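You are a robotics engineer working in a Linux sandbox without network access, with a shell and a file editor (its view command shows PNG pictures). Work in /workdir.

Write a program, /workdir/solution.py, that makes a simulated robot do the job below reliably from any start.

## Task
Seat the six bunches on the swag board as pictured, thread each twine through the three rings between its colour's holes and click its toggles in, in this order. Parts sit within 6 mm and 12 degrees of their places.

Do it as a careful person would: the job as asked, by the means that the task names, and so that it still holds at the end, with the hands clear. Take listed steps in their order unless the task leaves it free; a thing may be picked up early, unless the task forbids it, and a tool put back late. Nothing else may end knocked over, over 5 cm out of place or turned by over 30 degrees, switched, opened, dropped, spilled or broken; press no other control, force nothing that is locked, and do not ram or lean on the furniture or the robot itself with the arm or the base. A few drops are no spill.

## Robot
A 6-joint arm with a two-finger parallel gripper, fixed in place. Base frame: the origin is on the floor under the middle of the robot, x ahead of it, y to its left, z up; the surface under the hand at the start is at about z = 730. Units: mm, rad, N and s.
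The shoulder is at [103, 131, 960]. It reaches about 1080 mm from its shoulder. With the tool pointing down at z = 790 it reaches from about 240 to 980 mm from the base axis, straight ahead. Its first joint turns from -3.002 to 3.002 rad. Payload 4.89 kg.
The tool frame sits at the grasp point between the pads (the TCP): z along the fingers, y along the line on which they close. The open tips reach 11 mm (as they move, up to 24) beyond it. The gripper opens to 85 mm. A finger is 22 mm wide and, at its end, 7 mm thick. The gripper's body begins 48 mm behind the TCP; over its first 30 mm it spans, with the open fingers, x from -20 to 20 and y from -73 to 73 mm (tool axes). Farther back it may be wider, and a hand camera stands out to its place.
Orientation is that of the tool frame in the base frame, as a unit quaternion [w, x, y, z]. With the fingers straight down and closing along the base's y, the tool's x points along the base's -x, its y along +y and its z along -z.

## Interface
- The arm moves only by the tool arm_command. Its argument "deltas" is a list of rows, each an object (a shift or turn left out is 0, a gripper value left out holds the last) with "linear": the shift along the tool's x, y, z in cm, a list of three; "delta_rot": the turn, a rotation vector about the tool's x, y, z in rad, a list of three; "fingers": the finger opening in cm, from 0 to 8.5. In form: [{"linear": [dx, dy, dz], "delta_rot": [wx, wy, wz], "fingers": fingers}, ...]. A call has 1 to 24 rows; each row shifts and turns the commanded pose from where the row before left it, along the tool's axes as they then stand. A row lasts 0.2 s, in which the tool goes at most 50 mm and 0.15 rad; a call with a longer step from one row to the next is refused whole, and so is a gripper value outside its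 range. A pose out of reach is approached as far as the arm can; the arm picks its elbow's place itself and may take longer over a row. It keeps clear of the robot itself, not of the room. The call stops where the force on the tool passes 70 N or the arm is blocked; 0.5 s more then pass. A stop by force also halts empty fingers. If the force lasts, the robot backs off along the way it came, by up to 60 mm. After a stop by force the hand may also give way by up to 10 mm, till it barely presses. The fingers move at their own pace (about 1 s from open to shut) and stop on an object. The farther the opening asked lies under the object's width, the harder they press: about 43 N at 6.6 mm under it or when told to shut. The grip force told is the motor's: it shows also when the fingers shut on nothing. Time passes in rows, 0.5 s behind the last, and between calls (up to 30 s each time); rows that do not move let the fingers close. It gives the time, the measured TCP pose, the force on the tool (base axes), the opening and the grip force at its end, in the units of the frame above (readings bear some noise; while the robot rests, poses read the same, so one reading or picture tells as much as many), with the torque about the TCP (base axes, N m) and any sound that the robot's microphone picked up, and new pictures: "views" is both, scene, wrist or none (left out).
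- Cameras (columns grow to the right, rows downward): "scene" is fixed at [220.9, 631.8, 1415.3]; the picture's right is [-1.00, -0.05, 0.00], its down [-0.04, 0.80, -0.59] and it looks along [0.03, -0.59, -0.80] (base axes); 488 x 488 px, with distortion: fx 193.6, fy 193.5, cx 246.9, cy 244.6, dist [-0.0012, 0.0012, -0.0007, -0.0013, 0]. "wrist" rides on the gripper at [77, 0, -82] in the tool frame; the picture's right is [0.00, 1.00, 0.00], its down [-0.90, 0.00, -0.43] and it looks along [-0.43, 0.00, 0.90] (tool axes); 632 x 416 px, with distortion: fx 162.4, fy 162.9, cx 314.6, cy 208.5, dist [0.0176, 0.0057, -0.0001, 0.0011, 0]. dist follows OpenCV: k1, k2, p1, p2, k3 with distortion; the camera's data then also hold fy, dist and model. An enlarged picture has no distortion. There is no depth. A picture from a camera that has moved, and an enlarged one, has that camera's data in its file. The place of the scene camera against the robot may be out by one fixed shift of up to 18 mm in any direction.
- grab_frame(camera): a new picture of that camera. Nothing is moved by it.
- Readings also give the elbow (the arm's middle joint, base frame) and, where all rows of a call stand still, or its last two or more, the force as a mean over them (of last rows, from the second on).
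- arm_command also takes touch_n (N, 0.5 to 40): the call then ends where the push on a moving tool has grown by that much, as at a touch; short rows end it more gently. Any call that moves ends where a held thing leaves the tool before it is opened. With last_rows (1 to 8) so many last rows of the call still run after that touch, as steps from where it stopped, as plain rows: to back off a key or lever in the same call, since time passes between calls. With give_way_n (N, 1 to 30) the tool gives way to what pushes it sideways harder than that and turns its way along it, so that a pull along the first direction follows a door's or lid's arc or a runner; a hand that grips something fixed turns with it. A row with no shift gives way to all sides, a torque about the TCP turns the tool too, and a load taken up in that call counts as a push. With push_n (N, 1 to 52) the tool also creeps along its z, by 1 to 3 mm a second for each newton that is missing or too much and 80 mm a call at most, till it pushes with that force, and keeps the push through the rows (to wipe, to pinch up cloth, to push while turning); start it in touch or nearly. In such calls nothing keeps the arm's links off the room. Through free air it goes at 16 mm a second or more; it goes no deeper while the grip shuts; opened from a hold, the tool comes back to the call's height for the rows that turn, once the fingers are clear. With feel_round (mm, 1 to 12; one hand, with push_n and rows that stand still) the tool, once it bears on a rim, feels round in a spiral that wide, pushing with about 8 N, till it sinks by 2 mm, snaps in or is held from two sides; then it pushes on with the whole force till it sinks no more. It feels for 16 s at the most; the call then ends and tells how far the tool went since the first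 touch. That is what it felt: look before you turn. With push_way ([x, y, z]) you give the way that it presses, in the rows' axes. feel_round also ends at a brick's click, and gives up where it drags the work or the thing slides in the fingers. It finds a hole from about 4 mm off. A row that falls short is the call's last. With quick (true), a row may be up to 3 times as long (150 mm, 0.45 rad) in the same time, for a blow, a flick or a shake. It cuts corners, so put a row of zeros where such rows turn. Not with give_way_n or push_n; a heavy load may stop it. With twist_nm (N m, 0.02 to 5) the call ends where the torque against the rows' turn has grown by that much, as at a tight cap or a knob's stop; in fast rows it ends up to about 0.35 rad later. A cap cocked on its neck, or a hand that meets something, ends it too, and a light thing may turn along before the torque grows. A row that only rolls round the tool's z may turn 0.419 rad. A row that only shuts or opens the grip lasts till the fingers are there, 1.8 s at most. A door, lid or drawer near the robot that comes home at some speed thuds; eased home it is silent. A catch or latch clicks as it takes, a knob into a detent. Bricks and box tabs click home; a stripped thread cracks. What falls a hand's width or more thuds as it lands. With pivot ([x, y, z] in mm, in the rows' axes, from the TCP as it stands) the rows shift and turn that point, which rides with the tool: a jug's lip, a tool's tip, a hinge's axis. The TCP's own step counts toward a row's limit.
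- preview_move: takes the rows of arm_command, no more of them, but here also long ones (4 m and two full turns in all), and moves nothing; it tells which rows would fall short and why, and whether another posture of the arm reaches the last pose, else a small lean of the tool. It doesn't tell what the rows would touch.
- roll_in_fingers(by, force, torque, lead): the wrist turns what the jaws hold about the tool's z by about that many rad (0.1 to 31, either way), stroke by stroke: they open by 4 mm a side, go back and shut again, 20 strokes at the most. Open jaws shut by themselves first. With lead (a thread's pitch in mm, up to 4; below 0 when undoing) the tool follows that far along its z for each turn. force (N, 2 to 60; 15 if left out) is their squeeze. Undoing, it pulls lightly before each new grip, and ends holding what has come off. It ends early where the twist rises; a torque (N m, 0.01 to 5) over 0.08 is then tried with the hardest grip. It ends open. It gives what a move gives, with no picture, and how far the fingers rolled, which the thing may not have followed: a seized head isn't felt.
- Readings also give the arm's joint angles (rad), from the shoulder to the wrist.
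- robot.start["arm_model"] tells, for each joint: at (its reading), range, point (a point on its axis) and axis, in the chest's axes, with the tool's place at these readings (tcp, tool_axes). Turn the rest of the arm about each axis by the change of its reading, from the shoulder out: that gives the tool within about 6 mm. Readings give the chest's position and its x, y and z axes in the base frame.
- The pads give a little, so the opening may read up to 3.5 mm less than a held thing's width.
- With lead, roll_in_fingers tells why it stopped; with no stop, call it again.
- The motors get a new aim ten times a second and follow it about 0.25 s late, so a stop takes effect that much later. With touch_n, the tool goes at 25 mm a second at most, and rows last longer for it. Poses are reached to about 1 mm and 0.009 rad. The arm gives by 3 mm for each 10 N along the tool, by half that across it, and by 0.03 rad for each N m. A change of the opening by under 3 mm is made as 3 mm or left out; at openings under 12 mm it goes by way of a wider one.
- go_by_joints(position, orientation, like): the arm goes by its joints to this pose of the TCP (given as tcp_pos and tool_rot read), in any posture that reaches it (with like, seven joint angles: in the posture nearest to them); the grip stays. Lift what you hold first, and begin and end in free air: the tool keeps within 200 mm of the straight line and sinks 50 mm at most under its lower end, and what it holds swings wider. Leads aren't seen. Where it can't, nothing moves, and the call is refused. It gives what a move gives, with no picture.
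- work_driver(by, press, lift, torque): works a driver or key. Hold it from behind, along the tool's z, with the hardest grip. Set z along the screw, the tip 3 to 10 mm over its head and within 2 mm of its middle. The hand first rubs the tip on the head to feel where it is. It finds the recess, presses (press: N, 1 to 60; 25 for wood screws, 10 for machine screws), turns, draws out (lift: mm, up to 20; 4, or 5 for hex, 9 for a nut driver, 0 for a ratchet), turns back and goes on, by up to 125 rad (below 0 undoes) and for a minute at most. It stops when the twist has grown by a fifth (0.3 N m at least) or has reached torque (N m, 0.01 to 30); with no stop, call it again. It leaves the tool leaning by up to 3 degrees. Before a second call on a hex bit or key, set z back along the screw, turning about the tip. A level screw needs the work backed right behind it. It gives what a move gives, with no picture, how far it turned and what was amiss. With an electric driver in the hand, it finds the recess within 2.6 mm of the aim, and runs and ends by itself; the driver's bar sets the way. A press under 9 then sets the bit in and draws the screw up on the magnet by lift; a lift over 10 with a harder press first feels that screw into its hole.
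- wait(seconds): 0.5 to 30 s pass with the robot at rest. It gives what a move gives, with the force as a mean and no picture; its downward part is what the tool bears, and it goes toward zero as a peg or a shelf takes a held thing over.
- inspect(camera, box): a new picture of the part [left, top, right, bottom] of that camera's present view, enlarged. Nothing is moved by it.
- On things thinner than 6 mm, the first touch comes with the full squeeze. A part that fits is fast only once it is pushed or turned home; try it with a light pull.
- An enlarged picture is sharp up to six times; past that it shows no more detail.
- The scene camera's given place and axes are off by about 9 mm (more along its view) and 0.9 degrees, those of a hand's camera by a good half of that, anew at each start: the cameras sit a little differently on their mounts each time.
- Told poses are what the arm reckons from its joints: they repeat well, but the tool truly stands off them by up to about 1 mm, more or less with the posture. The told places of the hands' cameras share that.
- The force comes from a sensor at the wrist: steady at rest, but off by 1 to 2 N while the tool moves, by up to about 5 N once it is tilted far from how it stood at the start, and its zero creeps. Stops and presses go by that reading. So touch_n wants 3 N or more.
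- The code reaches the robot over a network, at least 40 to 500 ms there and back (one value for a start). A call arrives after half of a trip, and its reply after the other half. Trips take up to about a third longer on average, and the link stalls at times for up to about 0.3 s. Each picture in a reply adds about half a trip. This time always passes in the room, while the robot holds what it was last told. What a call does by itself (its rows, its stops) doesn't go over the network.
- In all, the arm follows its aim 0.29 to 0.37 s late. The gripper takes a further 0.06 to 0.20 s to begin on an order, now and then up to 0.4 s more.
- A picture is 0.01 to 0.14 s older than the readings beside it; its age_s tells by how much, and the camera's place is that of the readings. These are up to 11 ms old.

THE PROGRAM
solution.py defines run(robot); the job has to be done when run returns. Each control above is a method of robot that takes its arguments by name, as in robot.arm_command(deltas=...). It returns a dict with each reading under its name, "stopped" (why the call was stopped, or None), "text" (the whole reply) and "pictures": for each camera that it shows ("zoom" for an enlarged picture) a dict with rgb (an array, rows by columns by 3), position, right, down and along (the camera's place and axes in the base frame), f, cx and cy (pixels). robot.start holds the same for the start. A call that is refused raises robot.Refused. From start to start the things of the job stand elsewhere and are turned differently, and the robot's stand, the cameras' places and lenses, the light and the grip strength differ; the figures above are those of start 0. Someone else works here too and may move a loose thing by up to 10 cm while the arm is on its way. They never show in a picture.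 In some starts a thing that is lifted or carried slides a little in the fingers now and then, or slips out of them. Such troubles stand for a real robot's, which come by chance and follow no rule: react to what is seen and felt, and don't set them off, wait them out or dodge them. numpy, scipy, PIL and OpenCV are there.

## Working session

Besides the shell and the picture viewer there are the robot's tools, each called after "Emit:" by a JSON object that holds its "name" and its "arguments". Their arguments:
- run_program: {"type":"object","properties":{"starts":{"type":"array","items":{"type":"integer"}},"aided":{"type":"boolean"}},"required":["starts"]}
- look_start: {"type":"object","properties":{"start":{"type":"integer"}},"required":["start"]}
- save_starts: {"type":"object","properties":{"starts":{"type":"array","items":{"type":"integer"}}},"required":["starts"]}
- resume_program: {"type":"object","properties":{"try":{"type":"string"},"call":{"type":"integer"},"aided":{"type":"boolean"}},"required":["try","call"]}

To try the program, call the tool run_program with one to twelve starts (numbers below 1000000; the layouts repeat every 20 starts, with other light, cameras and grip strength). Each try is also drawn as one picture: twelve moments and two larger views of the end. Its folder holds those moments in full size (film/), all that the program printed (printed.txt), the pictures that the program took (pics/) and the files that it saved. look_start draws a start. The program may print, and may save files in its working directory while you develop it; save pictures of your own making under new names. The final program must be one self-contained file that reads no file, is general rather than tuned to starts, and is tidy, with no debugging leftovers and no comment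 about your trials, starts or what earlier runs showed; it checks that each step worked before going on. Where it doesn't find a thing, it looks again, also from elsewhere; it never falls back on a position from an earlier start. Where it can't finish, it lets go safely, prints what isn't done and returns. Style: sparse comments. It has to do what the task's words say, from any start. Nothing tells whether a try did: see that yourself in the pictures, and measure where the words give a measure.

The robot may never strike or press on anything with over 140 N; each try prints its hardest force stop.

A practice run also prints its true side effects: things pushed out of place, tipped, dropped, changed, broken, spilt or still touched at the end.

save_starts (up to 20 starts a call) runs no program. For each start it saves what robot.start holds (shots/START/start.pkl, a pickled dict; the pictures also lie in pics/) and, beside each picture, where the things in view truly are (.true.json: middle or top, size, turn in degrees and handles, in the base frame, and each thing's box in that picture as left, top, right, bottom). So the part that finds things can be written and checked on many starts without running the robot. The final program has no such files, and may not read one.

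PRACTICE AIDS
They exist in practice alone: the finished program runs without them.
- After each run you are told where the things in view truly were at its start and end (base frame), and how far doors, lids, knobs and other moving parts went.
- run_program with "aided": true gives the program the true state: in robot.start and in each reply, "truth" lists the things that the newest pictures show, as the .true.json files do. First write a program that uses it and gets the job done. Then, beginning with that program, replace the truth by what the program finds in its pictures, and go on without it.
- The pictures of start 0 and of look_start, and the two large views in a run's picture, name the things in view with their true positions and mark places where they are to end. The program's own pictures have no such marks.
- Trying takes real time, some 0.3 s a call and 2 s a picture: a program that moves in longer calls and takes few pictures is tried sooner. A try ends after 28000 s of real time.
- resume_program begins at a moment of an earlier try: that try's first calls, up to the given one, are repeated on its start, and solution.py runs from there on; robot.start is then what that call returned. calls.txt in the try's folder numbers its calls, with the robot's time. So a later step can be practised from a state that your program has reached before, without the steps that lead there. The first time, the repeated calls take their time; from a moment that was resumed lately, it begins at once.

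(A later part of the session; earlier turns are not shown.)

```bash
cd /workdir && cat src/f_room.py src/g_locate.py; sed -n 1,300p src/h_job.py
```

```text
# ---------------------------------------------------------------- room for the hand

# Each finger as boxes: half width, thickness, and from where to where behind its tip.
FINGER_BOXES = vec((11, 6.6, 0, 38), (9.5, 12, 5.8, 21), (9.5, 13.4, 8.5, 21), (13.5, 19, 21, 30),
                   (14, 25, 30, 40), (19.5, 33, 40, 55), (20, 45, 55, 70))
# The gripper's body, the wrist and the camera, as (low, high) corners about the fingertips.
BODY_BOXES = vec(((-20, -68, -102), (20, 68, -70)), ((-42, -45, -300), (42, 45, -102)), ((45, -40, -130), (100, 40, -92)))
# Fingertips that reach less far below a toggle's axis may ride up over its facets.
BODY_DEPTH = 3.7
BLOCKS = (*RAILS, (-BOARD_HALF[0], BOARD_HALF[0], -BOARD_HALF[1], BOARD_HALF[1], 0.0))


def hand_boxes(opening):
    gap = opening / 2
    finger = vec(*[((-half, gap, -far), (half, gap + thick, -near)) for half, thick, near, far in FINGER_BOXES])
    return np.vstack([finger, np.sort(finger * vec(1, -1, 1), axis=1), BODY_BOXES])


def box_distance(points, low, high):
    beyond = np.maximum(low - points, points - high)
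    return np.sqrt((np.maximum(beyond, 0) ** 2).sum(-1)) + np.minimum(beyond.max(-1), 0)


def ground_distance(points):
    """How far points are from the table, the board and its rails."""
    blocks = [box_distance(points, vec(u0, v0, -50), vec(u1, v1, top)) for u0, u1, v0, v1, top in BLOCKS]
    return np.min([points[..., 2] + BOARD_THICKNESS, *blocks], axis=0)


def edge_balls():
    edges = []
    for u0, u1, v0, v1, top in BLOCKS:
        edges += [(u, v, top, 0) for u in np.arange(u0, u1, 2.0) for v in (v0, v1)]
        edges += [(u, v, top, 0) for v in np.arange(v0, v1, 2.0) for u in (u0, u1)]
    return vec(*edges)


def balls_of(part, balls):
    return np.c_[part.at(balls[:, :3]), balls[:, 3]]


EDGE_BALLS = edge_balls()
BUNCH_BALLS = vec(*[(RING_RADIUS * np.cos(a), 0, RING_RADIUS * np.sin(a), RING_TUBE) for a in np.radians(np.arange(0, 360, 8))],
                  *[(x, 7 * np.sin(a), 7 * np.cos(a) - 8.7, 1.6) for x in (-25, -21.7, -18.5)
                    for a in np.radians(np.arange(-100, 101, 20))],
                  *[(x, 0, -8.7, 5.9) for x in range(-60, -28, 4)],
                  *[(x, y, 0, 18.5) for x, y in ((-78, 0), (-92, -17), (-92, 17), (-108, -17), (-108, 0), (-108, 17))])
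TOGGLE_BALLS = vec(*[(x, 0, 0, TOGGLE_RIDGE) for x in range(-10, 20, 4)])
TOGGLE_SKIN = np.c_[prism(*[(x, TOGGLE_RIDGE) for x in np.linspace(SHOULDER, FACE, 7)], (FACE, 5.0)), np.zeros(48)]


def clearances(poses, opening, balls):
    """For each pose, the least distance of the hand from the board, its rails and the balls (u, v, z, radius)."""
    tips, axes = np.float32([pose.tip for pose in poses]), np.float32([pose.axes for pose in poses])
    balls = np.vstack([EDGE_BALLS, balls])
    apart = np.linalg.norm(balls[:, :3] - tips.mean(0), axis=1)
    boxes = np.float32(hand_boxes(opening))
    corners = np.vstack([box_corners(*box.T) for box in boxes])
    least = ground_distance(tips[:, None] + corners @ axes.transpose(0, 2, 1)).min(1)
    spread = np.linalg.norm(tips - tips.mean(0), axis=1).max()
    for low, high in boxes:
        near = np.float32(balls[apart - balls[:, 3] < np.linalg.norm(np.maximum(-low, high)) + spread + 5])
        if len(near):
            local = (near[:, :3] - tips[:, None]) @ axes
            least = np.minimum(least, (box_distance(local, low, high) - near[:, 3]).min(1))
    return least


class Hold:
    """How a part sits between the fingers: its middle in the tool, and the tool's tilt when it is level."""

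    def __init__(self, pose, part):
        self.offset = pose.to_tool(part.middle) * vec(1, 0, 1)
        axis = part.axis @ pose.axes
        self.sign = 1 if axis[0] > 0 else -1
        self.lean = np.arctan2(self.sign * axis[2], self.sign * axis[0])

    def pose(self, middle, yaw, pitch=0.0):
        pose = Pose((0, 0, 0), yaw + np.pi * (self.sign < 0), self.lean + self.sign * pitch)
        return pose.at(middle - pose.axes @ self.offset)

    def part(self, pose):
        axis = pose.axes @ (self.sign * vec(np.cos(self.lean), 0, np.sin(self.lean)))
        yaw = pose.angles[0] + np.pi * (self.sign < 0)
        level = rot_z(yaw).T @ axis
        if abs(level[1]) > 0.05:
            return Part((*pose.from_tool(self.offset), 0, np.arcsin(axis[2]), heading(axis)))
        return Part((*pose.from_tool(self.offset), 0, np.arctan2(level[2], level[0]), yaw))


def toggle_grips(toggle, by_pin, balls):
    """Ways to take a toggle by its pin or its body, best first, each as (merit, clearance, pose, opening)."""
    first, last = (FACE, PIN_END) if by_pin else (SHOULDER, FACE)
    line = toggle.at([(x, 0, 0) for x in np.linspace(first + 0.5, last - 0.5, 20)])
    stations = FACE + FINGER_HALF_WIDTH + vec(1.5, 3, 4.5) if by_pin else vec(-14, -8, 2, 12, 18)
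    poses, merits = [], []
    for roll in np.radians(np.arange(-32, 33, 8)):
        for slant in np.radians((-36, -24, -12, 0, 12, 24, 36)):
            axes = spin(roll, toggle.pitch, toggle.yaw) @ np.diag([1.0, -1.0, -1.0]) @ rot_y(slant)
            if axes[2, 2] > -0.78:
                continue
            for station in stations:
                edge = station - FINGER_HALF_WIDTH * np.sign(station - (first + last) / 2) * (by_pin or abs(station) > 5)
                for depth in (1.0, 2.5, 4.0, 6.0):
                    pose = Pose.of(toggle.at((edge, 0, 0)) + axes @ vec(station - edge, 0, depth), axes)
                    local = pose.to_tool(line)
                    held = np.clip(np.minimum(-local[:, 2], FINGER_HALF_WIDTH - np.abs(local[:, 0])), 0, 3)
                    length = held.mean() / 3 * (last - first)
                    if length > 4:
                        poses.append(pose)
                        shallow = 0 if by_pin else max(BODY_DEPTH - depth, 0)
                        merits.append(0.35 * min(length, 7) + 3 * axes[2, 2] ** 2 - 3 - shallow)
    opening = 12.0 if by_pin else 20.0
    room = clearances(poses, opening, np.vstack([balls, balls_of(toggle, TOGGLE_SKIN)]) if by_pin else balls)
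    return sorted(((merit + min(gap, 2.5), gap, pose, opening) for merit, gap, pose in zip(merits, room, poses)),
                  key=lambda grip: -grip[0])


# ---------------------------------------------------------------- measuring the board

TO_RAIL = np.pi / 2


def locate_board(arm):
    """Find the board, then measure it and the hand camera's mounting on the four discs."""
    views = [View(picture, Frame()) for picture in arm.robot.start["pictures"].values()]
    for attempt in range(4):
        for guess in board_guesses(views):
            arm.use_frame(guess)
            arm.move(Pose((40 * attempt, 0, 230 + 30 * attempt), TO_RAIL), fingers=30)
            ends = vec((-470, HOLE_V, RAIL_TOP), (0, HOLE_V, RAIL_TOP), (470, HOLE_V, RAIL_TOP))
            frame = frame_from_discs([arm.look(ends[:2], 60), arm.look(ends[1:], 60)], guess)
            if frame is not None:
                arm.use_frame(frame)
                if measure_board(arm):
                    return
            views.append(View(arm.look().picture, Frame()))
        views.append(View(arm.robot.grab_frame(camera="scene")["pictures"]["scene"], Frame()))
    raise Failed("the swag board was not found")


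def measure_board(arm):
    middle = vec(0, HOLE_V, RAIL_TOP)
    stations = [((1, 2), Pose.viewing(middle, 250, TO_RAIL)),
                ((0,), Pose.viewing(hole_place(0), 160, TO_RAIL)),
                ((1, 2), Pose.viewing(middle, 175, 0.15, 0.2, -0.45)),
                ((1, 2), Pose.viewing(middle, 150, TO_RAIL, -0.2)),
                ((1, 2), Pose.viewing(middle, 175, np.pi - 0.15, 0.2, -0.45)),
                ((3,), Pose.viewing(hole_place(3), 160, TO_RAIL))]
    sightings = []
    for holes, station in stations:
        arm.move(station)
        view = arm.look([hole_place(hole) for hole in holes], 28)
        for hole in holes:
            sightings += [(view.picture, hole, rim) for place, rim in find_discs(view, HOLES[hole][0])
                          if np.linalg.norm(place - hole_place(hole)) < 25]
    if len(sightings) < 8 or not {0, 3} & {hole for _, hole, _ in sightings}:
        return False
    frame, mount, misfit = calibrate(sightings, arm.frame)
    if misfit > 0.6:
        return False
    arm.mount = mount
    arm.use_frame(frame)
    return True


# ---------------------------------------------------------------- the job

CRUISE = 66.0
SEAT_HEIGHT = 17.8
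STEEP = np.radians(52)
CHANNEL_MIDDLE = (RAILS[0][2] + RAILS[1][3]) / 2
REST_SHORT = 5.2
GRIP_WIDTHS = {"body": (11.5, 16.5), "pin": (4.5, 7.5), "twine": (0.4, 5.0)}
# The room asked for the fingers on successive attempts; now and then they may brush a rail.
BRUSHING = -1.0
LEAST_GAPS = (0.2, 0.2, 0.2, BRUSHING) * 5
TOGGLE_SECTIONS = vec((REAR, 4.0), (SHOULDER, TOGGLE_FLAT), (FACE, TOGGLE_FLAT), (PIN_END, PIN_RADIUS))
# For each twine: the hole of the toggle that leads, that of the other, and its bunches in the order of threading.
TWINES = {"red": (1, 0, ("teal", "white", "red")), "blue": (2, 3, ("black", "purple", "green"))}


def level(yaw):
    return vec(np.cos(yaw), np.sin(yaw), 0)


def apart(a, b):
    return float(np.linalg.norm((a - b)[:2]))


def seat_of(name):
    return Part((SLOTS[list(LEAVES).index(name)], SEAT_V, SEAT_HEIGHT, 0, 0, TO_RAIL))


def is_seated(name, bunch):
    off = bunch.place - seat_of(name).place
    off[3:] = np.degrees(wrap(off[3:]))
    return bool((np.abs(off - vec(0, 0.8, 0, 0, 0, 0)) < (2.5, 3.0, 2.2, 12, 4.5, 5)).all())


def side_of(hole):
    return np.sign(HOLES[hole][1])


def standing_in(hole, lift=0.0):
    return Part((*(hole_place(hole) + (FACE + lift) * UP), 0, -np.pi / 2, 0))


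def crossing(toggle, ring):
    """Where along its length a toggle passes through a ring, or None."""
    normal = ring.axes[:, 1]
    if abs(toggle.axis @ normal) < 0.4:
        return None
    along = (ring.middle - toggle.middle) @ normal / (toggle.axis @ normal)
    inside = np.linalg.norm(toggle.at((along, 0, 0)) - ring.middle) < RING_RADIUS - 2
    return along if inside and REAR - 3 < along < PIN_END + 3 else None


class Job:
    def __init__(self, robot):
        self.arm = Arm(robot)
        self.overview = []
        self.bunches, self.toggles = {}, {}
        self.seated, self.threaded, self.clicked = set(), set(), set()

    # ------------------------------------------------------------ moving and looking

    def obstacles(self, but=None):
        return np.vstack([np.zeros((0, 4))]
                         + [balls_of(part, BUNCH_BALLS) for name, part in self.bunches.items() if name != but]
                         + [balls_of(part, TOGGLE_BALLS) for hole, part in self.toggles.items() if hole != but])

    def way_to(self, goal, height=CRUISE - 4):
        """Up, upright, across and down."""
        aim = self.arm.aim
        way = [aim]
        for pose in (aim.at_least(44), Pose(aim.at_least(height).tip, aim.angles[0]), goal.at_least(height)):
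            if not pose.is_near(way[-1]) and not pose.is_near(goal):
                way.append(pose)
        return way[1:] + [goal]

    def go(self, goal, fingers=None):
        arm = self.arm
        goal = arm.in_range(goal)
        if arm.move(*self.way_to(goal), fingers=fingers) or apart(arm.aim.tip, goal.tip) < 8 and arm.move(goal):
            return True
        over_board = Pose(((arm.aim.tip[0] + goal.tip[0]) / 2, 0, CRUISE + 50), TO_RAIL)
        arm.move(*self.way_to(over_board, CRUISE + 30), fingers=fingers)
        return arm.move(*self.way_to(goal, CRUISE + 30))

    def look_at(self, target, yaw, aside, margin, distance=160.0):
        pose = Pose.viewing(target + aside * level(yaw + np.pi / 2), distance, yaw, 0.12)
        self.go(pose.at_least(CRUISE), fingers=26)
        return self.arm.look(target, margin)

    def survey(self, shift=0.0):
        self.overview = []
        for side in (-1, 1):
            self.go(Pose((side * (210 + shift), -100 + shift, 200), TO_RAIL), fingers=26)
            self.overview.append(self.arm.look(box_corners((-side * 30, side * 480), (-250, 180), (0,))))

    def take(self, part, grip, opening, widths, still_there):
        """Close the fingers on a part; how it is then held, or None."""
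        arm = self.arm
        grip = arm.in_range(grip)
        closing = grip.axes[:, 1]
        back = unit(UP - closing[2] * closing)
        above = grip.shifted(back * max(30, 48 - grip.tip[2]) / back[2])
        if not self.go(above, fingers=opening) or not still_there(arm.look(part.middle, 40)):
            return None
        arm.move(grip, step=5, touch_n=4)
        if np.linalg.norm(arm.pose.tip - grip.tip) < 2.2:
            if widths[0] < arm.set_fingers(0) < widths[1]:
                return Hold(arm.pose, part)
            arm.set_fingers(opening)
        arm.move(above, step=12)
        return None

    def carry(self, *goals, **options):
        """Move with a part in the fingers; False if it was lost or the move was stopped."""
        width = self.arm.opening
        return self.arm.move(*map(self.arm.in_range, goals), **options) and abs(self.arm.opening - width) < 2.5

    def release(self, opening):
        arm = self.arm
        arm.set_fingers(opening)
        back = -arm.aim.axes[:, 2]
        arm.move(arm.aim.shifted(back * np.clip((50 - arm.aim.tip[2]) / back[2], 30, 55)), step=12)

    # ------------------------------------------------------------ the bunches

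    def measure_bunch(self, guess):
        target = guess.at((-18, 0, 0))
        yaw = guess.yaw + np.pi * (abs(self.arm.twist(Pose(guess.middle, guess.yaw))) > 2.2)
        views = [self.look_at(target, yaw, aside, 48) for aside in (-70, 70)]
        starts = ((guess, 6.0), (guess, 2.5), (fit_bunch(views, guess, 2.5, level=True), 1.2))
        bunch = max((fit_bunch(views, start, reach) for start, reach in starts), key=lambda part: part.score)
        return bunch if bunch.score > 0.5 else None

    def leaf_spots(self, name):
        spots = [(share * (1 if (np.abs(spot[:2]) < BOARD_HALF).all() else 0.45), spot)
                 for share, spot in find_leaves(self.overview, name)
                 if all(apart(spot, seat_of(other).at(LEAF_OFFSET)) > 40 for other in self.seated - {name})]
        return [spot for _, spot in sorted(spots, key=lambda pair: -pair[0])]

    def bunch_at(self, name, spot):
        """The bunch of that colour whose leaves lie near a spot, or None."""
        for yaw in (TO_RAIL, -TO_RAIL):
            view = self.look_at(spot, yaw, 35, 125, 200.0)
            shares = {other: find_leaves([view], other, spot - 70, spot + 70)[:1] for other in LEAVES}
            if not shares[name]:
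                return None
            share, leaves = shares[name][0]
            if any(found and found[0][0] > share and apart(found[0][1], leaves) < 25 for found in shares.values()):
                return None
            guess = bunch_round_leaves(view, leaves)[0]
            if guess.score > 0.3 and (bunch := self.measure_bunch(guess)):
                return bunch
        return None

    def find_bunch(self, name):
        if name in self.bunches:
            bunch = self.bunch_at(name, self.bunches[name].at(LEAF_OFFSET))
            if bunch:
                return bunch
            self.survey()
        for attempt in range(3):
            for spot in self.leaf_spots(name)[:attempt + 1]:
                bunch = self.bunch_at(name, spot)
                if bunch:
                    return bunch
            self.survey(-40.0 * attempt)
        raise Failed(f"the {name} bunch was not found")

    def place_bunch(self, name, bunch):
        arm, seat = self.arm, seat_of(name)
        roll = np.clip(bunch.roll, -0.6, 0.6) * (abs(bunch.roll) > 0.15)
        axes = spin(roll, 0 * roll, bunch.yaw) @ np.diag([1.0, -1.0, -1.0])
        grip = Pose.of(bunch.middle - 2 * axes[:, 2], axes)
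        if grip.from_tool(CAMERA_IN_TOOL)[1] < -BOARD_HALF[1] - 40:
            grip = Pose.of(grip.tip, axes @ rot_z(np.pi))
        hold = self.take(bunch, grip, 26, (3.0, 7.0),
                         lambda view: edge_match([view], bunch.middle, 2.0)(bunch.place[None])[0] > 0.2)
        if hold is None:
            return
        down = hold.pose(seat.middle, seat.yaw)
        lift = 46 if apart(bunch.middle, seat.middle) > 15 or abs(wrap(bunch.yaw - seat.yaw)) > 0.3 else 20
        if self.carry(arm.aim.at_height(down.tip[2] + lift), step=15) and self.carry(down.shifted(lift * UP), step=30):
            self.carry(down.shifted(18 * UP), step=15)
        if arm.opening > 3:
            self.carry(arm.aim.at_height(down.tip[2] - 2), step=4, touch_n=5)
        self.bunches[name] = hold.part(arm.pose)
        self.release(20)

    def seat(self, name):
        for _ in range(7):
            bunch = self.measure_bunch(self.bunches[name]) if name in self.bunches else None
            self.bunches[name] = bunch = bunch or self.find_bunch(name)
            if is_seated(name, bunch):
                self.seated.add(name)
                return
            self.seated.discard(name)
            self.place_bunch(name, bunch)
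        raise Failed(f"the {name} bunch would not go into its seat")

    def seat_all(self):
        self.survey()
        while len(self.seated) < len(LEAVES):
            waiting = [name for name in LEAVES if name not in self.seated]
            spots = {name: spot for name in waiting for spot in self.leaf_spots(name)[:1]}
            self.seat(max(waiting, key=lambda name: min(
                [130] + [apart(spot, seat_of(name).at(LEAF_OFFSET)) for other, spot in spots.items() if other != name])))

    # ------------------------------------------------------------ the toggles

    def toggle_spots_in(self, views, hole, z=TOGGLE_FLAT):
        colour, rings = HOLES[hole][0], list(self.bunches.values())
        others = [part.middle for other, part in self.toggles.items() if other != hole and HOLES[other][0] == colour]
        return [spot for view in views for spot in toggle_spots(view, colour, rings, z)
                if (np.abs(spot[:2]) < vec(*BOARD_HALF) + 70).all() and all(apart(spot, other) > 20 for other in others)
                and all(apart(spot, bunch.at(LEAF_OFFSET)) > 45 for bunch in rings)]

    def measure_toggle(self, hole, near, yaw):
        for _ in range(3):
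            first = self.look_at(near, yaw, -48, 42)
            spot = min(self.toggle_spots_in([first], hole, near[2]), key=lambda spot: apart(spot, near), default=None)
            if spot is None:
                return None
            if apart(spot, near) < 20:
                views = [first, self.look_at(spot, yaw, 48, 42)]
                toggle = toggle_at_spot(views, HOLES[hole][0], list(self.bunches.values()), spot)
                if toggle.score > 0.72:
                    return toggle
                spot, yaw = (toggle.middle if toggle.score > 0.4 else spot), yaw + 0.6
            near = spot
        return None

    def toggle_candidates(self, hole):
        near = self.toggles[hole].middle
        yield near
        yield from sorted(self.toggle_spots_in([self.look_at(near, TO_RAIL, 30, 140, 220.0)], hole),
                          key=lambda spot: apart(spot, near))[:2]
        for shift in (0.0, 60.0):
            self.survey(shift)
            yield from sorted(self.toggle_spots_in(self.overview, hole), key=lambda spot: apart(spot, near))[:3]

    def find_toggle(self, hole):
        yaw = self.toggles[hole].yaw
        for spot in self.toggle_candidates(hole):
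            toggle = self.measure_toggle(hole, spot, yaw)
            if toggle:
                self.toggles[hole] = toggle
                return toggle
        raise Failed(f"a {HOLES[hole][0]} toggle was not found")

    def find_twine(self, colour):
        """Tell its two toggles apart: the one nearer to the rings will lead."""
        lead, tail, _ = TWINES[colour]
        for attempt in range(4):
            spots = self.toggle_spots_in(self.overview, lead)
            spots = [spot for i, spot in enumerate(spots) if all(apart(spot, other) > 20 for other in spots[:i])]
            if len(spots) >= 2:
                for hole, spot in zip((lead, tail), sorted(spots[:2], key=lambda spot: abs(spot[0]))):
                    self.toggles[hole] = Part((*spot, 0, 0, -TO_RAIL))
                return
            self.survey(30.0 * attempt)
        raise Failed(f"the {colour} twine was not found")

    def take_toggle(self, hole, toggle, grip, part="body", opening=21.0):
        def still_there(view):
            return ToggleMatch([view], HOLES[hole][0], list(self.bunches.values()), toggle.middle).quality(toggle.place) > 0.3
        return self.take(toggle, grip, opening, GRIP_WIDTHS[part], still_there)

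    def let_toggle_go(self, hole, hold):
        self.toggles[hole] = hold.part(self.arm.pose)
        self.release(max(self.arm.opening + 4.5, 12))

    def best_grip(self, hole, toggle, parts, least_gap):
        """The best grip on one of those parts of a toggle that the arm can reach, as (pose, part, opening), or None."""
        balls = self.obstacles(hole)
        grips = [(*grip, part) for part in parts for grip in
                 toggle_grips(end_for_end(toggle) if part == "twine" else toggle, part != "body", balls)[:6]]
        for _, gap, pose, opening, part in sorted(grips, key=lambda grip: -grip[0]):
            if gap > least_gap and self.arm.can(*self.way_to(self.arm.in_range(pose))):
                return pose, part, opening
        return None

    def landings(self, hole, u):
        """Where a toggle may be laid near u, each as (spot, heading), the best first."""
        side, rail = side_of(hole), vec(u, HOLE_V - 1.5, RAIL_TOP)
        if abs(u) > SLOTS[-1]:
            return [(vec(side * (SLOTS[-1] + 80), v, 0), TO_RAIL + side * turned) for v, turned in ((60, 0.9), (10, 0.4), (60, 1.5))]
        if abs(u) > SLOTS[3]:
            return [(rail, TO_RAIL + side * turned) for turned in (np.pi / 2, 1.9)]
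        places = [(rail, TO_RAIL + side * 0.6), (rail, TO_RAIL + side * np.pi / 2),
                  (vec(side * 12, 50, 0), TO_RAIL + side * 0.3), (vec(0, 50, 0), TO_RAIL - side * 1.0)]
        return sorted(places, key=lambda place: self.steep_grip(hole, Part((*(place[0] + TOGGLE_FLAT * UP), 0, 0, place[1]))) is None)

    def way_down(self, hole, hold, spot, yaw):
        """Poses that bring a held toggle down on the level surface at a spot, with the least drop."""
        pitches = np.radians(np.arange(-32, 33, 4))
        lifts = 0.4 - (np.sin(pitches)[:, None] * TOGGLE_SECTIONS[:, 0] - np.cos(pitches)[:, None] * TOGGLE_SECTIONS[:, 1]).min(1)
        poses = [hold.pose(spot + lift * UP, yaw, pitch) for lift, pitch in zip(lifts, pitches)]
        extra = np.maximum(1.2 - clearances(poses, self.arm.opening + 5, self.obstacles(hole)), 0)
        best = np.argmin(lifts + extra)
        down = self.arm.in_range(poses[best].shifted(extra[best] * UP))
```

```bash
cd /workdir && sed -n 300,640p src/h_job.py
```

```text
        down = self.arm.in_range(poses[best].shifted(extra[best] * UP))
        height = max(down.tip[2] + 9, self.arm.aim.tip[2], 52 * (apart(down.tip, self.arm.aim.tip) > 60))
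        return [self.arm.aim.at_height(height), down.at_height(height), down.shifted(9 * UP), down]

    def lay(self, hole, hold, u):
        ways = [self.way_down(hole, hold, *landing) for landing in self.landings(hole, u)]
        *way, down = next((way for way in ways if self.arm.can(*way)), ways[-1])
        self.carry(*way, step=12)
        if self.arm.opening > 2:
            self.carry(down if apart(self.arm.aim.tip, down.tip) < 4 else self.arm.aim.at_height(down.tip[2]), step=4, touch_n=4)
        self.let_toggle_go(hole, hold)

    def tow(self, hole, toggle, length):
        """Draw a toggle backward by its twine; False if there is no room to take that."""
        grip = self.best_grip(hole, toggle, ["twine"], -0.5)
        hold = grip and self.take_toggle(hole, toggle, *grip)
        if hold:
            back = vec(-np.sign(toggle.axis[0]) * length, 0, 0.7)
            back[1] = np.clip(CHANNEL_MIDDLE - toggle.at((REAR, 0, 0))[1], -0.2 * length, 0.2 * length)
            self.carry(self.arm.aim.shifted(back), step=3, touch_n=6)
            self.let_toggle_go(hole, hold)
        return grip is not None

    def roll_over(self, hole, toggle, point):
        """Roll a toggle away from the nearer rail by one facet, with the slanted fingertips on its upper edge."""
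        arm, balls = self.arm, self.obstacles(hole)
        out = np.sign(point[1] - CHANNEL_MIDDLE)
        wall, top = (RAILS[0][2], RAILS[0][4]) if out > 0 else (RAILS[1][3], RAILS[1][4])
        edge = point + vec(0, out * TOGGLE_RIDGE / 2 / max(abs(toggle.axis[0]), 0.5), TOGGLE_FLAT)
        for tilt in np.radians((-28, 55, 45)):
            slope = -tilt % (np.pi / 2)
            across = vec(0, out * np.cos(slope), -np.sin(slope))
            corner = edge + across * min(6.0, (vec(edge[0], wall, top) - edge) @ across - 0.9)
            pose = Pose(corner, TO_RAIL, out * tilt)
            poses = [pose.shifted(vec(aside, 0, 0) + FINGER_HALF_WIDTH * np.sign(out * tilt) * pose.axes[:, 0])
                     for aside in (0, -4, 4, -8, 8)]
            pose = next((pose for pose, gap in zip(poses, clearances(poses, 0, balls)) if gap > 0.4), None)
            if pose and arm.can(*self.way_to(pose)):
                self.go(pose.shifted(9 * UP), fingers=0)
                arm.move(pose.shifted(-3 * UP), step=2, touch_n=3)
                arm.move(arm.aim.shifted(vec(0, -12.5 * out, -0.8)), step=1.5, touch_n=15)
                arm.move(arm.aim.at_height(56), step=8)
                return True
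        return False

    def line_up(self, hole, toggle):
        """Close the fingers on a toggle's upper facets, to bring it to the middle between the rails."""
        arm = self.arm
        pose = min((Pose((toggle.at((2.5, 0, 0))[0], CHANNEL_MIDDLE, 10.7), yaw) for yaw in (0, np.pi)),
                   key=lambda pose: abs(arm.twist(pose)))
        if clearances([pose], 26, self.obstacles(hole))[0] < 0.3:
            return False
        self.go(pose.at_height(22), fingers=26)
        arm.move(pose, step=3, touch_n=4)
        arm.set_fingers(9.5)
        self.release(18)
        return True

    def make_room(self, hole, toggle):
        """Shift a toggle that the fingers cannot take where it lies; False if there is no way to."""
        if RAILS[1][3] < toggle.middle[1] < RAILS[0][2]:
            for ring in self.bunches.values():
                ahead = (ring.middle[0] - toggle.middle[0]) * np.sign(toggle.axis[0])
                wanted = 8 if ahead < 5 else 44
                if -12 < ahead < wanted - 2 and self.tow(hole, toggle, wanted - ahead):
                    return True
            ends = toggle.at([(x, 0, 0) for x in (-7, 12)])
            off = np.abs(ends[:, 1] - CHANNEL_MIDDLE)
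            point = 0.2 * ends[off.argmin()] + 0.8 * ends[off.argmax()] if abs(toggle.axis[1]) > 0.15 else ends.mean(0)
            if off.max() > 6.5 and self.roll_over(hole, toggle, point) or off.max() > 1.5 and self.line_up(hole, toggle):
                return True
        return self.tow(hole, toggle, 20)

    def take_somehow(self, hole, toggle, choices, least_gap):
        """Take a toggle by the first choice of parts that there is room for, or else make room; its hold or None."""
        for gap in (least_gap, BRUSHING):
            for parts in choices:
                if grip := self.best_grip(hole, toggle, parts, gap):
                    return self.take_toggle(hole, toggle, *grip)
            if gap == least_gap and self.make_room(hole, toggle):
                break
        return None

    def fetch(self, hole, toggle, u, least_gap):
        """Take a toggle in whatever way there is room for, and lay it where it can be taken properly."""
        hold = self.take_somehow(hole, toggle, [("body", "pin")], least_gap)
        if hold and self.carry(self.arm.aim.shifted(8 * UP).at_least(44), step=10):
            self.lay(hole, hold, u)
        elif hold:
            self.let_toggle_go(hole, hold)

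    def rear_grip(self, hole, toggle):
        """An upright grip that leaves the front of a toggle free to enter a ring; or None."""
        grip = Pose(toggle.at((0.5 - FINGER_HALF_WIDTH, 0, -BODY_DEPTH)), toggle.yaw)
        if lying_flat(toggle) and clearances([grip], 21, self.obstacles(hole))[0] > 0.5 and self.arm.can(*self.way_to(self.arm.in_range(grip))):
            return grip
        return None

    def feed(self, hole, toggle, grip, ring):
        """Bring a toggle into a ring, pin first, and leave it resting on its rear; True if it got there."""
        arm, side = self.arm, side_of(hole)
        hold = self.take_toggle(hole, toggle, grip)
        if hold is None:
            return False
        # The pin is turned a little away from the rail, to leave room for taking it.
        ahead = heading((-side, -0.09))
        middle = vec(ring.middle[0] + side * REST_SHORT, ring.middle[1] - 0.3, RAIL_TOP + BODY_DEPTH + 1.2)
        before = hold.pose(middle + vec(31 * side, 0, 0), ahead)
        at_hand = apart(toggle.middle, vec(ring.middle[0] + side * 46, HOLE_V, 0)) < 18 and abs(wrap(toggle.yaw - ahead)) < 0.5
        height = 27 if at_hand else 49
        way = []
        if abs(ring.middle[0]) > SLOTS[-2] + 20 and toggle.middle[1] < 0:
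            lane, height = side * (SLOTS[-1] + 75), 27 if abs(toggle.middle[0]) > SLOTS[-1] + 55 else 49
            way = [hold.pose(vec(lane, 0, height + 3), ahead + wrap(toggle.yaw - ahead) / 2),
                   hold.pose(vec(lane - 10 * side, middle[1] - 4, height + 3), ahead)]
        end = hold.pose(middle, ahead)
        entered = False
        if self.carry(arm.aim.at_height(height), step=10) and self.carry(*way, before.at_height(height), before, step=18):
            self.carry(end, step=4, touch_n=4)
            entered = abs(arm.pose.tip[0] - end.tip[0]) < 3.0
        if not entered and arm.opening > 11:
            if apart(arm.aim.tip, end.tip) < 33:
                self.carry(before, before.at_height(30), step=8)
            self.lay(hole, hold, ring.middle[0] + side * 46)
        else:
            self.let_toggle_go(hole, hold)
        return entered

    def draw(self, hole, toggle, ring, least_gap):
        """Take a toggle that rests in a ring, draw it out on the side where it was taken and lay it on the rail."""
        arm = self.arm
        hold = self.take_somehow(hole, toggle, [("pin",), ("body",)], least_gap)
        if hold is None:
            return
        out = np.sign(arm.aim.tip[0] - ring.middle[0])
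        along = crossing(toggle, ring)
        length = along - REAR if out * toggle.axis[0] > 0 else PIN_END - along
        slope = unit(vec(out, 0, max(toggle.axis[2] * np.sign(out * toggle.axis[0]), 0)))
        start, clear = arm.aim, (length + 3) * slope + 3 * UP
        if (self.carry(start.shifted(4 * slope + 2 * UP), start.shifted(clear), step=5)
                and self.carry(start.shifted(clear + vec(12 * out, 0, 0)).at_height(max(arm.aim.tip[2], 30)), step=6)):
            self.lay(hole, hold, ring.middle[0] + out * 44)
        else:
            self.let_toggle_go(hole, hold)

    def twine_runs_through(self, name, colour):
        """Whether three views agree on a point within a bunch's ring that has the twine's colour."""
        ring = self.bunches[name]
        grid = level_grid((-13, -13), (13, 13), 0.5, 0).reshape(-1, 3)
        opening = ring.at(grid[np.linalg.norm(grid, axis=1) < RING_RADIUS - RING_TUBE][:, [0, 2, 1]])
        for aside in (85, -85):
            views = [self.look_at(ring.middle, TO_RAIL + turned, sign * aside, 28)
                     for turned, sign in ((-0.6, 1), (0.6, 1), (0, -1))]
            agreed = sum(view.sample(toggle_evidence(view, colour, [ring]), view.project(opening)) for view in views)
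            if (agreed > 1.8).sum() > 3:
                return True
        return False

    def rings_passed(self, colour, toggle, passed):
        """How many of its rings a twine now runs through, given how many it did before the last move."""
        lead, _, names = TWINES[colour]
        rings = [self.bunches[name] for name in names]
        inside = [crossing(toggle, ring) is not None for ring in rings]
        beyond = [side_of(lead) * (toggle.middle[0] - ring.middle[0]) < 0 for ring in rings]
        last = passed - 1
        if passed and (inside[last] or not beyond[last] and not self.twine_runs_through(names[last], colour)):
            return last
        return passed + (beyond[passed] and not inside[passed] and self.twine_runs_through(names[passed], colour))

    def thread(self, colour):
        lead, _, names = TWINES[colour]
        self.find_twine(colour)
        passed = 0
        for least_gap in LEAST_GAPS * 2:
            toggle = self.find_toggle(lead)
            passed = self.rings_passed(colour, toggle, passed)
            if passed == len(names):
                self.threaded.add(colour)
                return
            ring = self.bunches[names[passed]]
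            if crossing(toggle, ring) is not None:
                self.draw(lead, toggle, ring, least_gap)
            elif (grip := self.rear_grip(lead, toggle)) is None:
                self.fetch(lead, toggle, ring.middle[0] + side_of(lead) * 46, least_gap)
            elif not self.feed(lead, toggle, grip, ring):
                self.seat(names[passed])
        raise Failed(f"the {colour} twine would not go through the ring of the {names[passed]} bunch")

    # ------------------------------------------------------------ the holes

    def lift_in_hole(self, hole):
        """How far a toggle that stands in its hole is from home, or None if none stands there."""
        home = standing_in(hole)
        views = [self.look_at(home.middle, TO_RAIL, aside, 34, 140.0) for aside in (-115, 115)]
        match = ToggleMatch(views, HOLES[hole][0], list(self.bunches.values()), home.middle)
        starts = [standing_in(hole, lift).place + vec(0, 0, 0, roll, 0, 0) for lift in (0, 2, 4, 7) for roll in (0, 0.35, 0.7)]
        place, _ = search(match, vec(*starts), vec(0.8, 0.8, 1.5, 0.15, 0, 0), 8, 80)
        upright = match.quality(place) > 0.6 and apart(place[:3], home.middle) < 4
        return place[2] - home.middle[2] if upright else None

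    def steep_grip(self, hole, toggle):
        """A grip from behind, so that a quarter turn of the wrist stands the toggle on its pin; or None."""
        if not lying_flat(toggle):
            return None
        grip = self.arm.in_range(Pose((0, 0, 0), toggle.yaw, STEEP))
        grip = self.arm.in_range(grip.at(toggle.at((-3, 0, -5)) + FINGER_HALF_WIDTH * grip.axes[:, 0]))
        if clearances([grip], 21, self.obstacles(hole))[0] > 0.8 and self.arm.can(*self.way_to(grip)):
            return grip
        return None

    def way_to_hole(self, hole, hold):
        """Poses that bring a held toggle upright over its hole, with the hand leaning where there is room; or None."""
        arm, side = self.arm, side_of(hole)
        over = standing_in(hole, PIN_END - FACE + 4).middle
        outer = abs(over[0]) > SLOTS[-1]
        toggle = hold.part(arm.pose)
        near = vec(side * (SLOTS[-1] + 78), 100, 64) if outer else vec(*over[:2], 64)
        # Rising toward the hole keeps the twine slack.
        way = [hold.pose(0.8 * vec(*toggle.middle[:2], 64) + 0.2 * near, toggle.yaw, -hold.lean)]
        for turned in np.radians((0, 25, -25, 50, -50, 75, -75, 100, -100, 130, -130, 160, -160)):
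            yaw = TO_RAIL + side * (-turned if outer else np.radians(115) + turned)
            ends = [hold.pose(near, yaw, -hold.lean), hold.pose(over + 18 * UP, yaw, -np.pi / 2), hold.pose(over, yaw, -np.pi / 2)]
            down = ends[-1].shifted(-14 * UP)
            if (abs(arm.twist(down)) < TWIST_LIMIT and clearances([down], 22, self.obstacles(hole))[0] > 2
                    and arm.can(*way, *ends, down, down.shifted(-45 * down.axes[:, 2]))):
                return way + ends
        return None

    def insert(self, hole, hold):
        """Put a held toggle's pin into its hole and push; False if the pin is still out and the toggle in hand."""
        arm = self.arm
        way = self.way_to_hole(hole, hold)
        if way is None or not self.carry(*way, step=22):
            return arm.opening < 11
        bottom = arm.aim.shifted(-30 * UP)

        def depth():
            return RAIL_TOP - hold.part(arm.pose).at((PIN_END, 0, 0))[2]

        self.carry(bottom, step=1.5, touch_n=8)
        if depth() < 2 and arm.opening > 11:
            arm.feel_round(-UP)
        if depth() < 2 and arm.opening > 11:
            self.carry(way[-2], way[-3], step=12)
            return False
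        self.carry(arm.aim.shifted(-22 * UP), step=1.5, touch_n=22)
        return True

    def press_home(self, hole, by_taper):
        """Push a toggle that stands in its hole home, by its body or its taper, with the twine between the fingers."""
        arm, top = self.arm, self.toggles[hole].at((REAR, 0, 0))
        views = [self.look_at(top, TO_RAIL, aside, 34, 130.0) for aside in (-100, 100)]
        yaws = np.radians(np.arange(0, 360, 15))
        spokes = top + vec(*[[radius * level(yaw) + rise * UP for radius in (7, 10, 13) for rise in (-2, 2, 6, 10)]
                             for yaw in yaws])
        twine = np.min([view.sample(toggle_evidence(view, HOLES[hole][0], []), view.project(spokes))
                        for view in views], 0)
        yaw = yaws[twine.sum(1).argmax()]
        depth, opening = (4.8, 10.5) if by_taper else (18.0, 0.0)
        grip = min((Pose(top - depth * UP, yaw + flip) for flip in (0, np.pi)), key=lambda pose: abs(arm.twist(pose)))
        self.go(grip.at(top + 20 * UP), fingers=21)
        arm.move(grip, step=3, touch_n=5)
        arm.set_fingers(opening)
        arm.move(grip.shifted(-18 * UP), step=1.5, touch_n=26)
        self.release(21)

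    def plug(self, hole):
        arm = self.arm
        landing = side_of(hole) * (SLOTS[-1] + 46 if abs(HOLES[hole][1]) > SLOTS[-1] else SLOTS[3] - 44)
        allowed_lift = 2.2 if hole in self.clicked else -np.inf
        self.clicked.discard(hole)
        for attempt, least_gap in enumerate(LEAST_GAPS):
            snaps = arm.snaps
            lift = self.lift_in_hole(hole) if apart(self.toggles[hole].middle, hole_place(hole)) < 8 else None
            if lift is not None:
                self.toggles[hole] = standing_in(hole, lift)
                if lift < allowed_lift:
                    self.clicked.add(hole)
                    return
                self.press_home(hole, attempt % 2 == 0)
                allowed_lift = 2.2 if arm.snaps > snaps else 1.3
                continue
            toggle = self.find_toggle(hole)
            grip = self.steep_grip(hole, toggle)
            if grip is None:
                self.fetch(hole, toggle, landing, least_gap)
            elif hold := self.take_toggle(hole, toggle, grip):
                if not self.carry(arm.aim.shifted(22 * UP), step=10) or self.insert(hole, hold):
                    self.toggles[hole] = hold.part(arm.pose)
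                    self.release(22)
                else:
                    self.lay(hole, hold, landing)
            allowed_lift = 2.2 if arm.snaps > snaps else -np.inf
        raise Failed(f"a {HOLES[hole][0]} toggle would not click in")

    # ------------------------------------------------------------ the whole job

    def work(self):
        locate_board(self.arm)
        self.seat_all()
        self.survey()
        for colour in TWINES:
            self.thread(colour)
        for name in LEAVES:
            self.seat(name)
        for lead, tail, _ in TWINES.values():
            self.plug(tail)
            self.plug(lead)
        for name in LEAVES:
            self.seat(name)
        for hole in range(len(HOLES)):
            self.plug(hole)
        for colour, (_, _, names) in TWINES.items():
            if not all(self.twine_runs_through(name, colour) for name in names):
                self.threaded.discard(colour)

    def withdraw(self):
        """Set down whatever is still held and lift the hand clear."""
        arm = self.arm
        if arm.reply["grasp_force"] > 5:
            arm.move(arm.aim.at_height(0), step=4, touch_n=4)
            self.release(22)
        self.go(Pose(arm.aim.at_least(180).tip, arm.aim.angles[0]))

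    def left_to_do(self):
        return ([f"seat the {name} bunch" for name in LEAVES if name not in self.seated]
                + [f"thread the {colour} twine" for colour in TWINES if colour not in self.threaded]
                + [f"click in the {'outer' if abs(u) > SLOTS[-1] else 'inner'} {colour} toggle"
                   for hole, (colour, u) in enumerate(HOLES) if hole not in self.clicked])


def run(robot):
    job = Job(robot)
    for step in (job.work, job.withdraw):
        try:
            step()
        except (Failed, robot.Refused) as trouble:
            print(f"Stopped: {trouble}")
    left = job.left_to_do()
    print("Not done: " + "; ".join(left) if left else "Done: six bunches seated, two twines threaded, four toggles in.")
```

```bash
cd /workdir && cat dev/hook.py dev/hook2.py dev/res.py dev/e11.py dev/data.py dev/sh.py dev/f dev/sm; ls runs | tail -20
```

```text
# ======== development hooks ========
import pickle, time, os, sys, traceback
np.set_printoptions(suppress=True, precision=1, linewidth=200)
_LOG = open('log.txt', 'w')
def log(*a):
    _LOG.write(' '.join(str(x) for x in a) + '\n'); _LOG.flush()
class _Dev: arm=None; truth=[]; n=0; calls=0
def _who():
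    return '/'.join(f.name for f in traceback.extract_stack()[:-2] if f.name not in ('<module>','run','_run','<listcomp>','<lambda>') and f.filename==_who.__code__.co_filename)[-60:]
def things(word=''):
    a=_Dev.arm
    return [(t['name'].replace('ringed ','').replace(' bunch',''), a.frame.from_base(t['centre']), None if 'yaw' not in t else round(float(np.degrees(wrap(np.radians(t['yaw'])-a.frame.yaw)))), t.get('tilt')) for t in _Dev.truth if word in t['name']]
class _Proxy:
    def __init__(s, r): s._r=r; s.start=dict(r.start); s.Refused=r.Refused; s._fix()
    def _fix(s):
        if 'wrist' not in (s.start.get('pictures') or {}):
            s.start.update({k:v for k,v in s._r.wait(seconds=0.5).items() if k!='arm_model'}); s.start['pictures']=s._r.grab_frame(camera='wrist')['pictures']
    def __getattr__(s, k):
        def f(**kw):
            rep=getattr(s._r,k)(**kw); _Dev.calls+=1
            if rep.get('truth') is not None and rep.get('pictures'): _Dev.truth=rep['truth']
            extra=[l for l in rep['text'].split('\n') if 'sound' in l or 'heard' in l]
            if extra: log('   SOUND',extra)
            return rep
        return f
def show(p): return f'{p.middle} r{np.degrees(p.roll):.0f} p{np.degrees(p.pitch):.1f} y{np.degrees(wrap(p.yaw)):.1f} s{p.score:.2f}'
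def _wrap():
    init,move,look,setf=Arm.__init__,Arm.move,Arm.look,Arm.set_fingers
    def _init(s,r): _Dev.arm=s; init(s,r)
    def _move(s,*g,**k):
        ok=move(s,*g,**k); e=s.pose.tip-g[-1].tip
        log(f'#{_Dev.calls} move',g[-1].tip,np.round(np.degrees(g[-1].angles)),'err',e,'F',s.force,'o',s.opening,'' if ok else 'STOP '+str(s.reply['stopped'])[:70],s.reply['t'])
        return ok
    def _setf(s,o):
        r=setf(s,o); log(f'#{_Dev.calls} fingers',o,r,s.reply['grasp_force'],'F',s.force); return r
    def _look(s,*a,**k):
        v=look(s,*a,**k); _Dev.n+=1; v.n=_Dev.n
        pic={a:b for a,b in v.picture.items() if a!='rgb'}
        cv2.imwrite(f'v{v.n:03d}.jpg',v.rgb[:,:,::-1],[cv2.IMWRITE_JPEG_QUALITY,97,cv2.IMWRITE_JPEG_SAMPLING_FACTOR,cv2.IMWRITE_JPEG_SAMPLING_FACTOR_444])
        pickle.dump(dict(pic=pic,origin=s.frame.origin,yaw=s.frame.yaw,mount=s.mount,tip=s.pose.tip,angles=s.pose.angles,opening=s.opening,truth=things(),who=_who(),tag=getattr(_Dev,'tag','')),open(f'v{v.n:03d}.pkl','wb'))
        log(f'#{_Dev.calls} look v{v.n:03d}',_who()); return v
    Arm.__init__,Arm.move,Arm.look,Arm.set_fingers=_init,_move,_look,_setf
_wrap()

def _fmt(r):
    if isinstance(r,Part): return show(r)
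    if isinstance(r,Hold): return f'Hold({r.offset},{np.degrees(r.lean):.0f})'
    if isinstance(r,Pose): return f'Pose({r.tip},{np.degrees(r.angles)})'
    if isinstance(r,(float,np.floating)): return f'{r:.2f}'
    if isinstance(r,(list,tuple)): return '['+', '.join(map(_fmt,r[:4]))+']'
    if callable(r) or isinstance(r,View): return '_'
    return str(r)
def _truth_near(r):
    if not isinstance(r,Part) or not _Dev.truth: return ''
    t=min([t for t in things() if 'twine' not in t[0] and 'board' not in t[0]],key=lambda t:min(np.linalg.norm(t[1]-r.at((4.5,0,0))),np.linalg.norm(t[1]-r.at((-51.8,0,0)))+(999 if 'toggle' in t[0] else 0)),default=None)
    if t is None: return ''
    return f" | {t[0]} err {(r.at((4.5,0,0)) if 'toggle' in t[0] else r.at((-51.8,0,0)))-t[1]} {t[2]} {t[3]}"
def _trace(cls,names):
    for n in names:
        def mk(n,f):
            def g(s,*a,**k):
                if n in _ENTER: log(f'>> #{_Dev.calls} {n}',*[_fmt(x) for x in a])
                r=f(s,*a,**k)
                if n not in _ENTER or r is not None: log(f'<< #{_Dev.calls} {n} =',_fmt(r)+_truth_near(r))
                return r
            return g
        setattr(cls,n,mk(n,getattr(cls,n)))
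_ENTER={'seat','place_bunch','survey','find_bunch','fetch','feed','draw','lay','plug','insert','press_home','thread','tow','roll_over','line_up'}
_trace(Job,[n for n in sorted(_ENTER|{'measure_bunch','measure_toggle','take','lift_in_hole','best_grip','twine_runs_through'}) if hasattr(Job,n)])
_take=Job.take
def _take2(s,part,grip,opening,widths,still):
    def st(v):
        r=still(v)
        if not r: log('NOT THERE')
        return r
    return _take(s,part,grip,opening,widths,st)
Job.take=_take2
_can=Arm.can
def _can2(s,*g):
    r=_can(s,*g)
    if not r: log('CANNOT',_fmt(g[-1]))
    return r
Arm.can=_can2
def _save(job,name):
    pickle.dump(dict(origin=job.arm.frame.origin,yaw=job.arm.frame.yaw,mount=job.arm.mount,bunches={k:v.place for k,v in job.bunches.items()},toggles={k:v.place for k,v in job.toggles.items()}),open(name,'wb'))
def resumed(robot, origin, yaw, mount):
    job=Job(_Proxy(robot)); a=job.arm
    a.use_frame(Frame(origin,np.radians(yaw))); a.mount=vec(*mount)
    job.bunches={n:seat_of(n) for n in LEAVES}; job.seated=set(LEAVES)
    return job
S3=([494.87,-25.53,741.3],90.0185,[2.9661,0.0979,-3.1292,0.0052,0.0059,0.0101])
def guarded(f):
    def run(robot):
        try: f(robot); log('DONE')
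        except Failed as e: log('FAILED',e); print('FAILED',e)
        except Exception: log('CRASH',traceback.format_exc()); print('CRASH')
    return run
def frame_of(run):
    import ast
    l=[x for x in open(f'/workdir/runs/{run}/log.txt') if x.startswith('FRAME')][0]
    o=ast.literal_eval(l[l.index('['):l.index(']')+1]); r=l[l.index(']')+1:]
    return o,float(r.split()[0]),ast.literal_eval(r[r.index('['):r.index(']')+1])
@guarded
def run(robot):
    import json
    name,hole=json.load(open('/workdir/dev/args.json'))
    job=resumed(robot,*frame_of(name)); job.toggles[hole]=standing_in(hole,5); arm=job.arm
    rng=np.random.default_rng(1); res=[]
    yaw=np.radians(160)
    for k in range(15):
        v='EAC'[k%3]
        lift=job.lift_in_hole(hole)
        if lift is None: log('gone'); break
        top=standing_in(hole,lift).at((REAR,0,0))+vec(*rng.normal(0,0.5,2),0)
        P=lambda d,y=yaw: Pose(top-d*UP,y)
        s0=arm.snaps
        if v=='A':
            job.go(P(-20),fingers=17); arm.move(P(4.8),step=3,touch_n=5); arm.set_fingers(10.5); arm.move(P(24),step=1.5,touch_n=26)
        if v=='E':
            job.go(P(-20),fingers=17); arm.move(P(5.2),step=3,touch_n=5); arm.set_fingers(9.3); arm.move(P(24),step=1.5,touch_n=26)
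        if v=='B':
            job.go(P(-20),fingers=5); arm.move(P(20),step=1.5,touch_n=26)
        if v=='C':
            job.go(P(-20),fingers=21); arm.move(P(19),step=3,touch_n=5); arm.set_fingers(0); arm.move(P(36),step=1.5,touch_n=26)
        if v=='D':
            job.go(P(-20),fingers=9.5); arm.move(P(20),step=2,touch_n=26)
        end=(arm.pose.tip-top).round(1).tolist(),arm.opening
        job.release(20)
        after=job.lift_in_hole(hole)
        log('RES',v,round(lift,1),after and round(after,1),arm.snaps-s0,end)
        if after is None: break
        top=standing_in(hole,after).at((REAR,0,0))
        job.go(P(-20),fingers=21); arm.move(P(17),step=3,touch_n=5); arm.set_fingers(0)
        arm.move(arm.aim.shifted((6.2-after)*UP),step=2); arm.move(arm.aim.shifted(vec(*rng.normal(0,1.0,2),0)),step=2)
        job.release(20)
import glob,pickle,os,time,sys
for f in sorted(glob.glob('/workdir/src/[a-h]_*.py')): exec(compile(open(f).read(),f,'exec'))
np.set_printoptions(suppress=True,precision=1,linewidth=200)
def loadv(f):
    d=pickle.load(open(f,'rb')); pic=dict(d['pic']); pic['rgb']=cv2.imread(f[:-3]+'jpg')[:,:,::-1].copy()
    v=View(pic,Frame(d['origin'],d['yaw']),d['mount']); v.d=d; v.name=f.split('/')[-2]+'/'+f.split('/')[-1][:-4]
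    v.pose=Pose(d['tip'],*d['angles']); v.hand=v.pose.hand(d['opening']); v.opening=d['opening']; return v
def select(pat,test):
    return [f for f in sorted(glob.glob('/workdir/runs/'+pat+'/v*.pkl')) if test(pickle.load(open(f,'rb')))]
def sheet(ims,cols,scale,out='a',names=None):
    ims=[np.ascontiguousarray(i if i.ndim==3 else np.dstack([i]*3)) for i in ims]
    H=max(j.shape[0] for j in ims);Wd=max(j.shape[1] for j in ims)
    ims=[cv2.resize(cv2.copyMakeBorder(i,0,H-i.shape[0],0,Wd-i.shape[1],0),None,fx=scale,fy=scale,interpolation=cv2.INTER_AREA) for i in ims]
    if names:
        for n,i in zip(names,ims): cv2.putText(i,str(n),(3,12),0,0.4,(255,255,0),1,cv2.LINE_AA)
    while len(ims)%cols: ims.append(np.zeros_like(ims[0]))
    cv2.imwrite(f'/workdir/pics/{out}.png',np.vstack([np.hstack(ims[i:i+cols]) for i in range(0,len(ims),cols)])[:,:,::-1])
PIN=prism((FACE,3),(PIN_END,3))
def draw(v,t,img=None,col=(0,255,0)):
    img=v.rgb.copy() if img is None else img
    for body in (TOGGLE_BODY,PIN):
        h=cv2.convexHull(np.float32(v.project(t.at(body))))
        cv2.polylines(img,[np.int32(h*8)],True,col,1,cv2.LINE_AA,3)
    return img
def crop(v,img,p,mm=32,size=300):
    c=v.project(p); r=mm*v.scale_at(p)
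    M=np.float32([[size/2/r,0,size/2-c[0]*size/2/r],[0,size/2/r,size/2-c[1]*size/2/r]])
    return cv2.warpAffine(img,M,(size,size))
def show(p): return f'{p.middle} r{np.degrees(p.roll):.0f} p{np.degrees(p.pitch):.1f} y{np.degrees(wrap(p.yaw)):.1f} s{p.score:.2f}'
import sys,cv2,numpy as np
# usage: sh.py run cols scale n n n
run=sys.argv[1]; cols=int(sys.argv[2]); scale=float(sys.argv[3])
ims=[]
for n in sys.argv[4:]:
    r=run
    if ':' in n: r,n=n.split(':')
    i=cv2.imread(f'/workdir/runs/{r}/v{int(n):03d}.jpg'); ims.append((n,i))
H=max(j.shape[0] for _,j in ims);Wd=max(j.shape[1] for _,j in ims)
out=[]
for n,i in ims:
    i=cv2.resize(cv2.copyMakeBorder(i,0,H-i.shape[0],0,Wd-i.shape[1],0),None,fx=scale,fy=scale,interpolation=cv2.INTER_AREA)
    cv2.putText(i,n,(3,14),0,0.5,(0,255,255),1,cv2.LINE_AA); out.append(i)
while len(out)%cols: out.append(np.zeros_like(out[0]))
cv2.imwrite('/workdir/pics/a.png',np.vstack([np.hstack(out[i:i+cols]) for i in range(0,len(out),cols)]))
#!/bin/bash
sed -e 's/array//g; s/  */ /g; s/stopped in row/row/; s/the force on the tool changed by as much as was aske\?/touch/; s/ toggle err/ e/; s/measure_toggle/mt/; s/\] \[-\?[0-9. ]*\] r.*$/]/; s/the held thing left the tool.*/LOST/' | grep -v -E 'best_grip = None|twine_runs.*True|CANNOT|(feed|insert) = True$|(tow|roll_over|line_up) = ' | cut -c1-${1:-150}
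#!/bin/bash
# sm RUNNO : one-line summary per start
for d in /workdir/runs/$1_start*; do f=$d/log.txt
echo "$(basename $d): $(grep -E '^(DONE|FAILED|CRASH)' $f) | seats $(grep -c '>> .* place_bunch' $f) feed $(grep -c '>> .* feed' $f) draw $(grep -c '>> .* draw' $f) fetch $(grep -c '>> .* fetch' $f) tow $(grep -c '>> .* tow' $f) roll $(grep -c '>> .* roll_over' $f) line $(grep -c '>> .* line_up' $f) ins $(grep -c '>> .* insert' $f) press $(grep -c '>> .* press_home' $f) snap $(grep -c 'snap' $f) miss $(grep -c 'take = None' $f) drop $(grep -c ^DROP $f) lost $(grep -c -E 'STOP.*(left|slip|lost)' $f) short $(grep -c 'STOP None' $f) cannot $(grep -c CANNOT $f) $(grep -o 'cpu [0-9]*' $f)"
done
025_start1
026_start1
027_start11
027_start12
027_start6
027_start7
027_start8
027_start9
028_start13
028_start14
028_start15
028_start17
028_start19
028_start38
029_start21
029_start22
029_start23
029_start30
029_start34
029_start36
```

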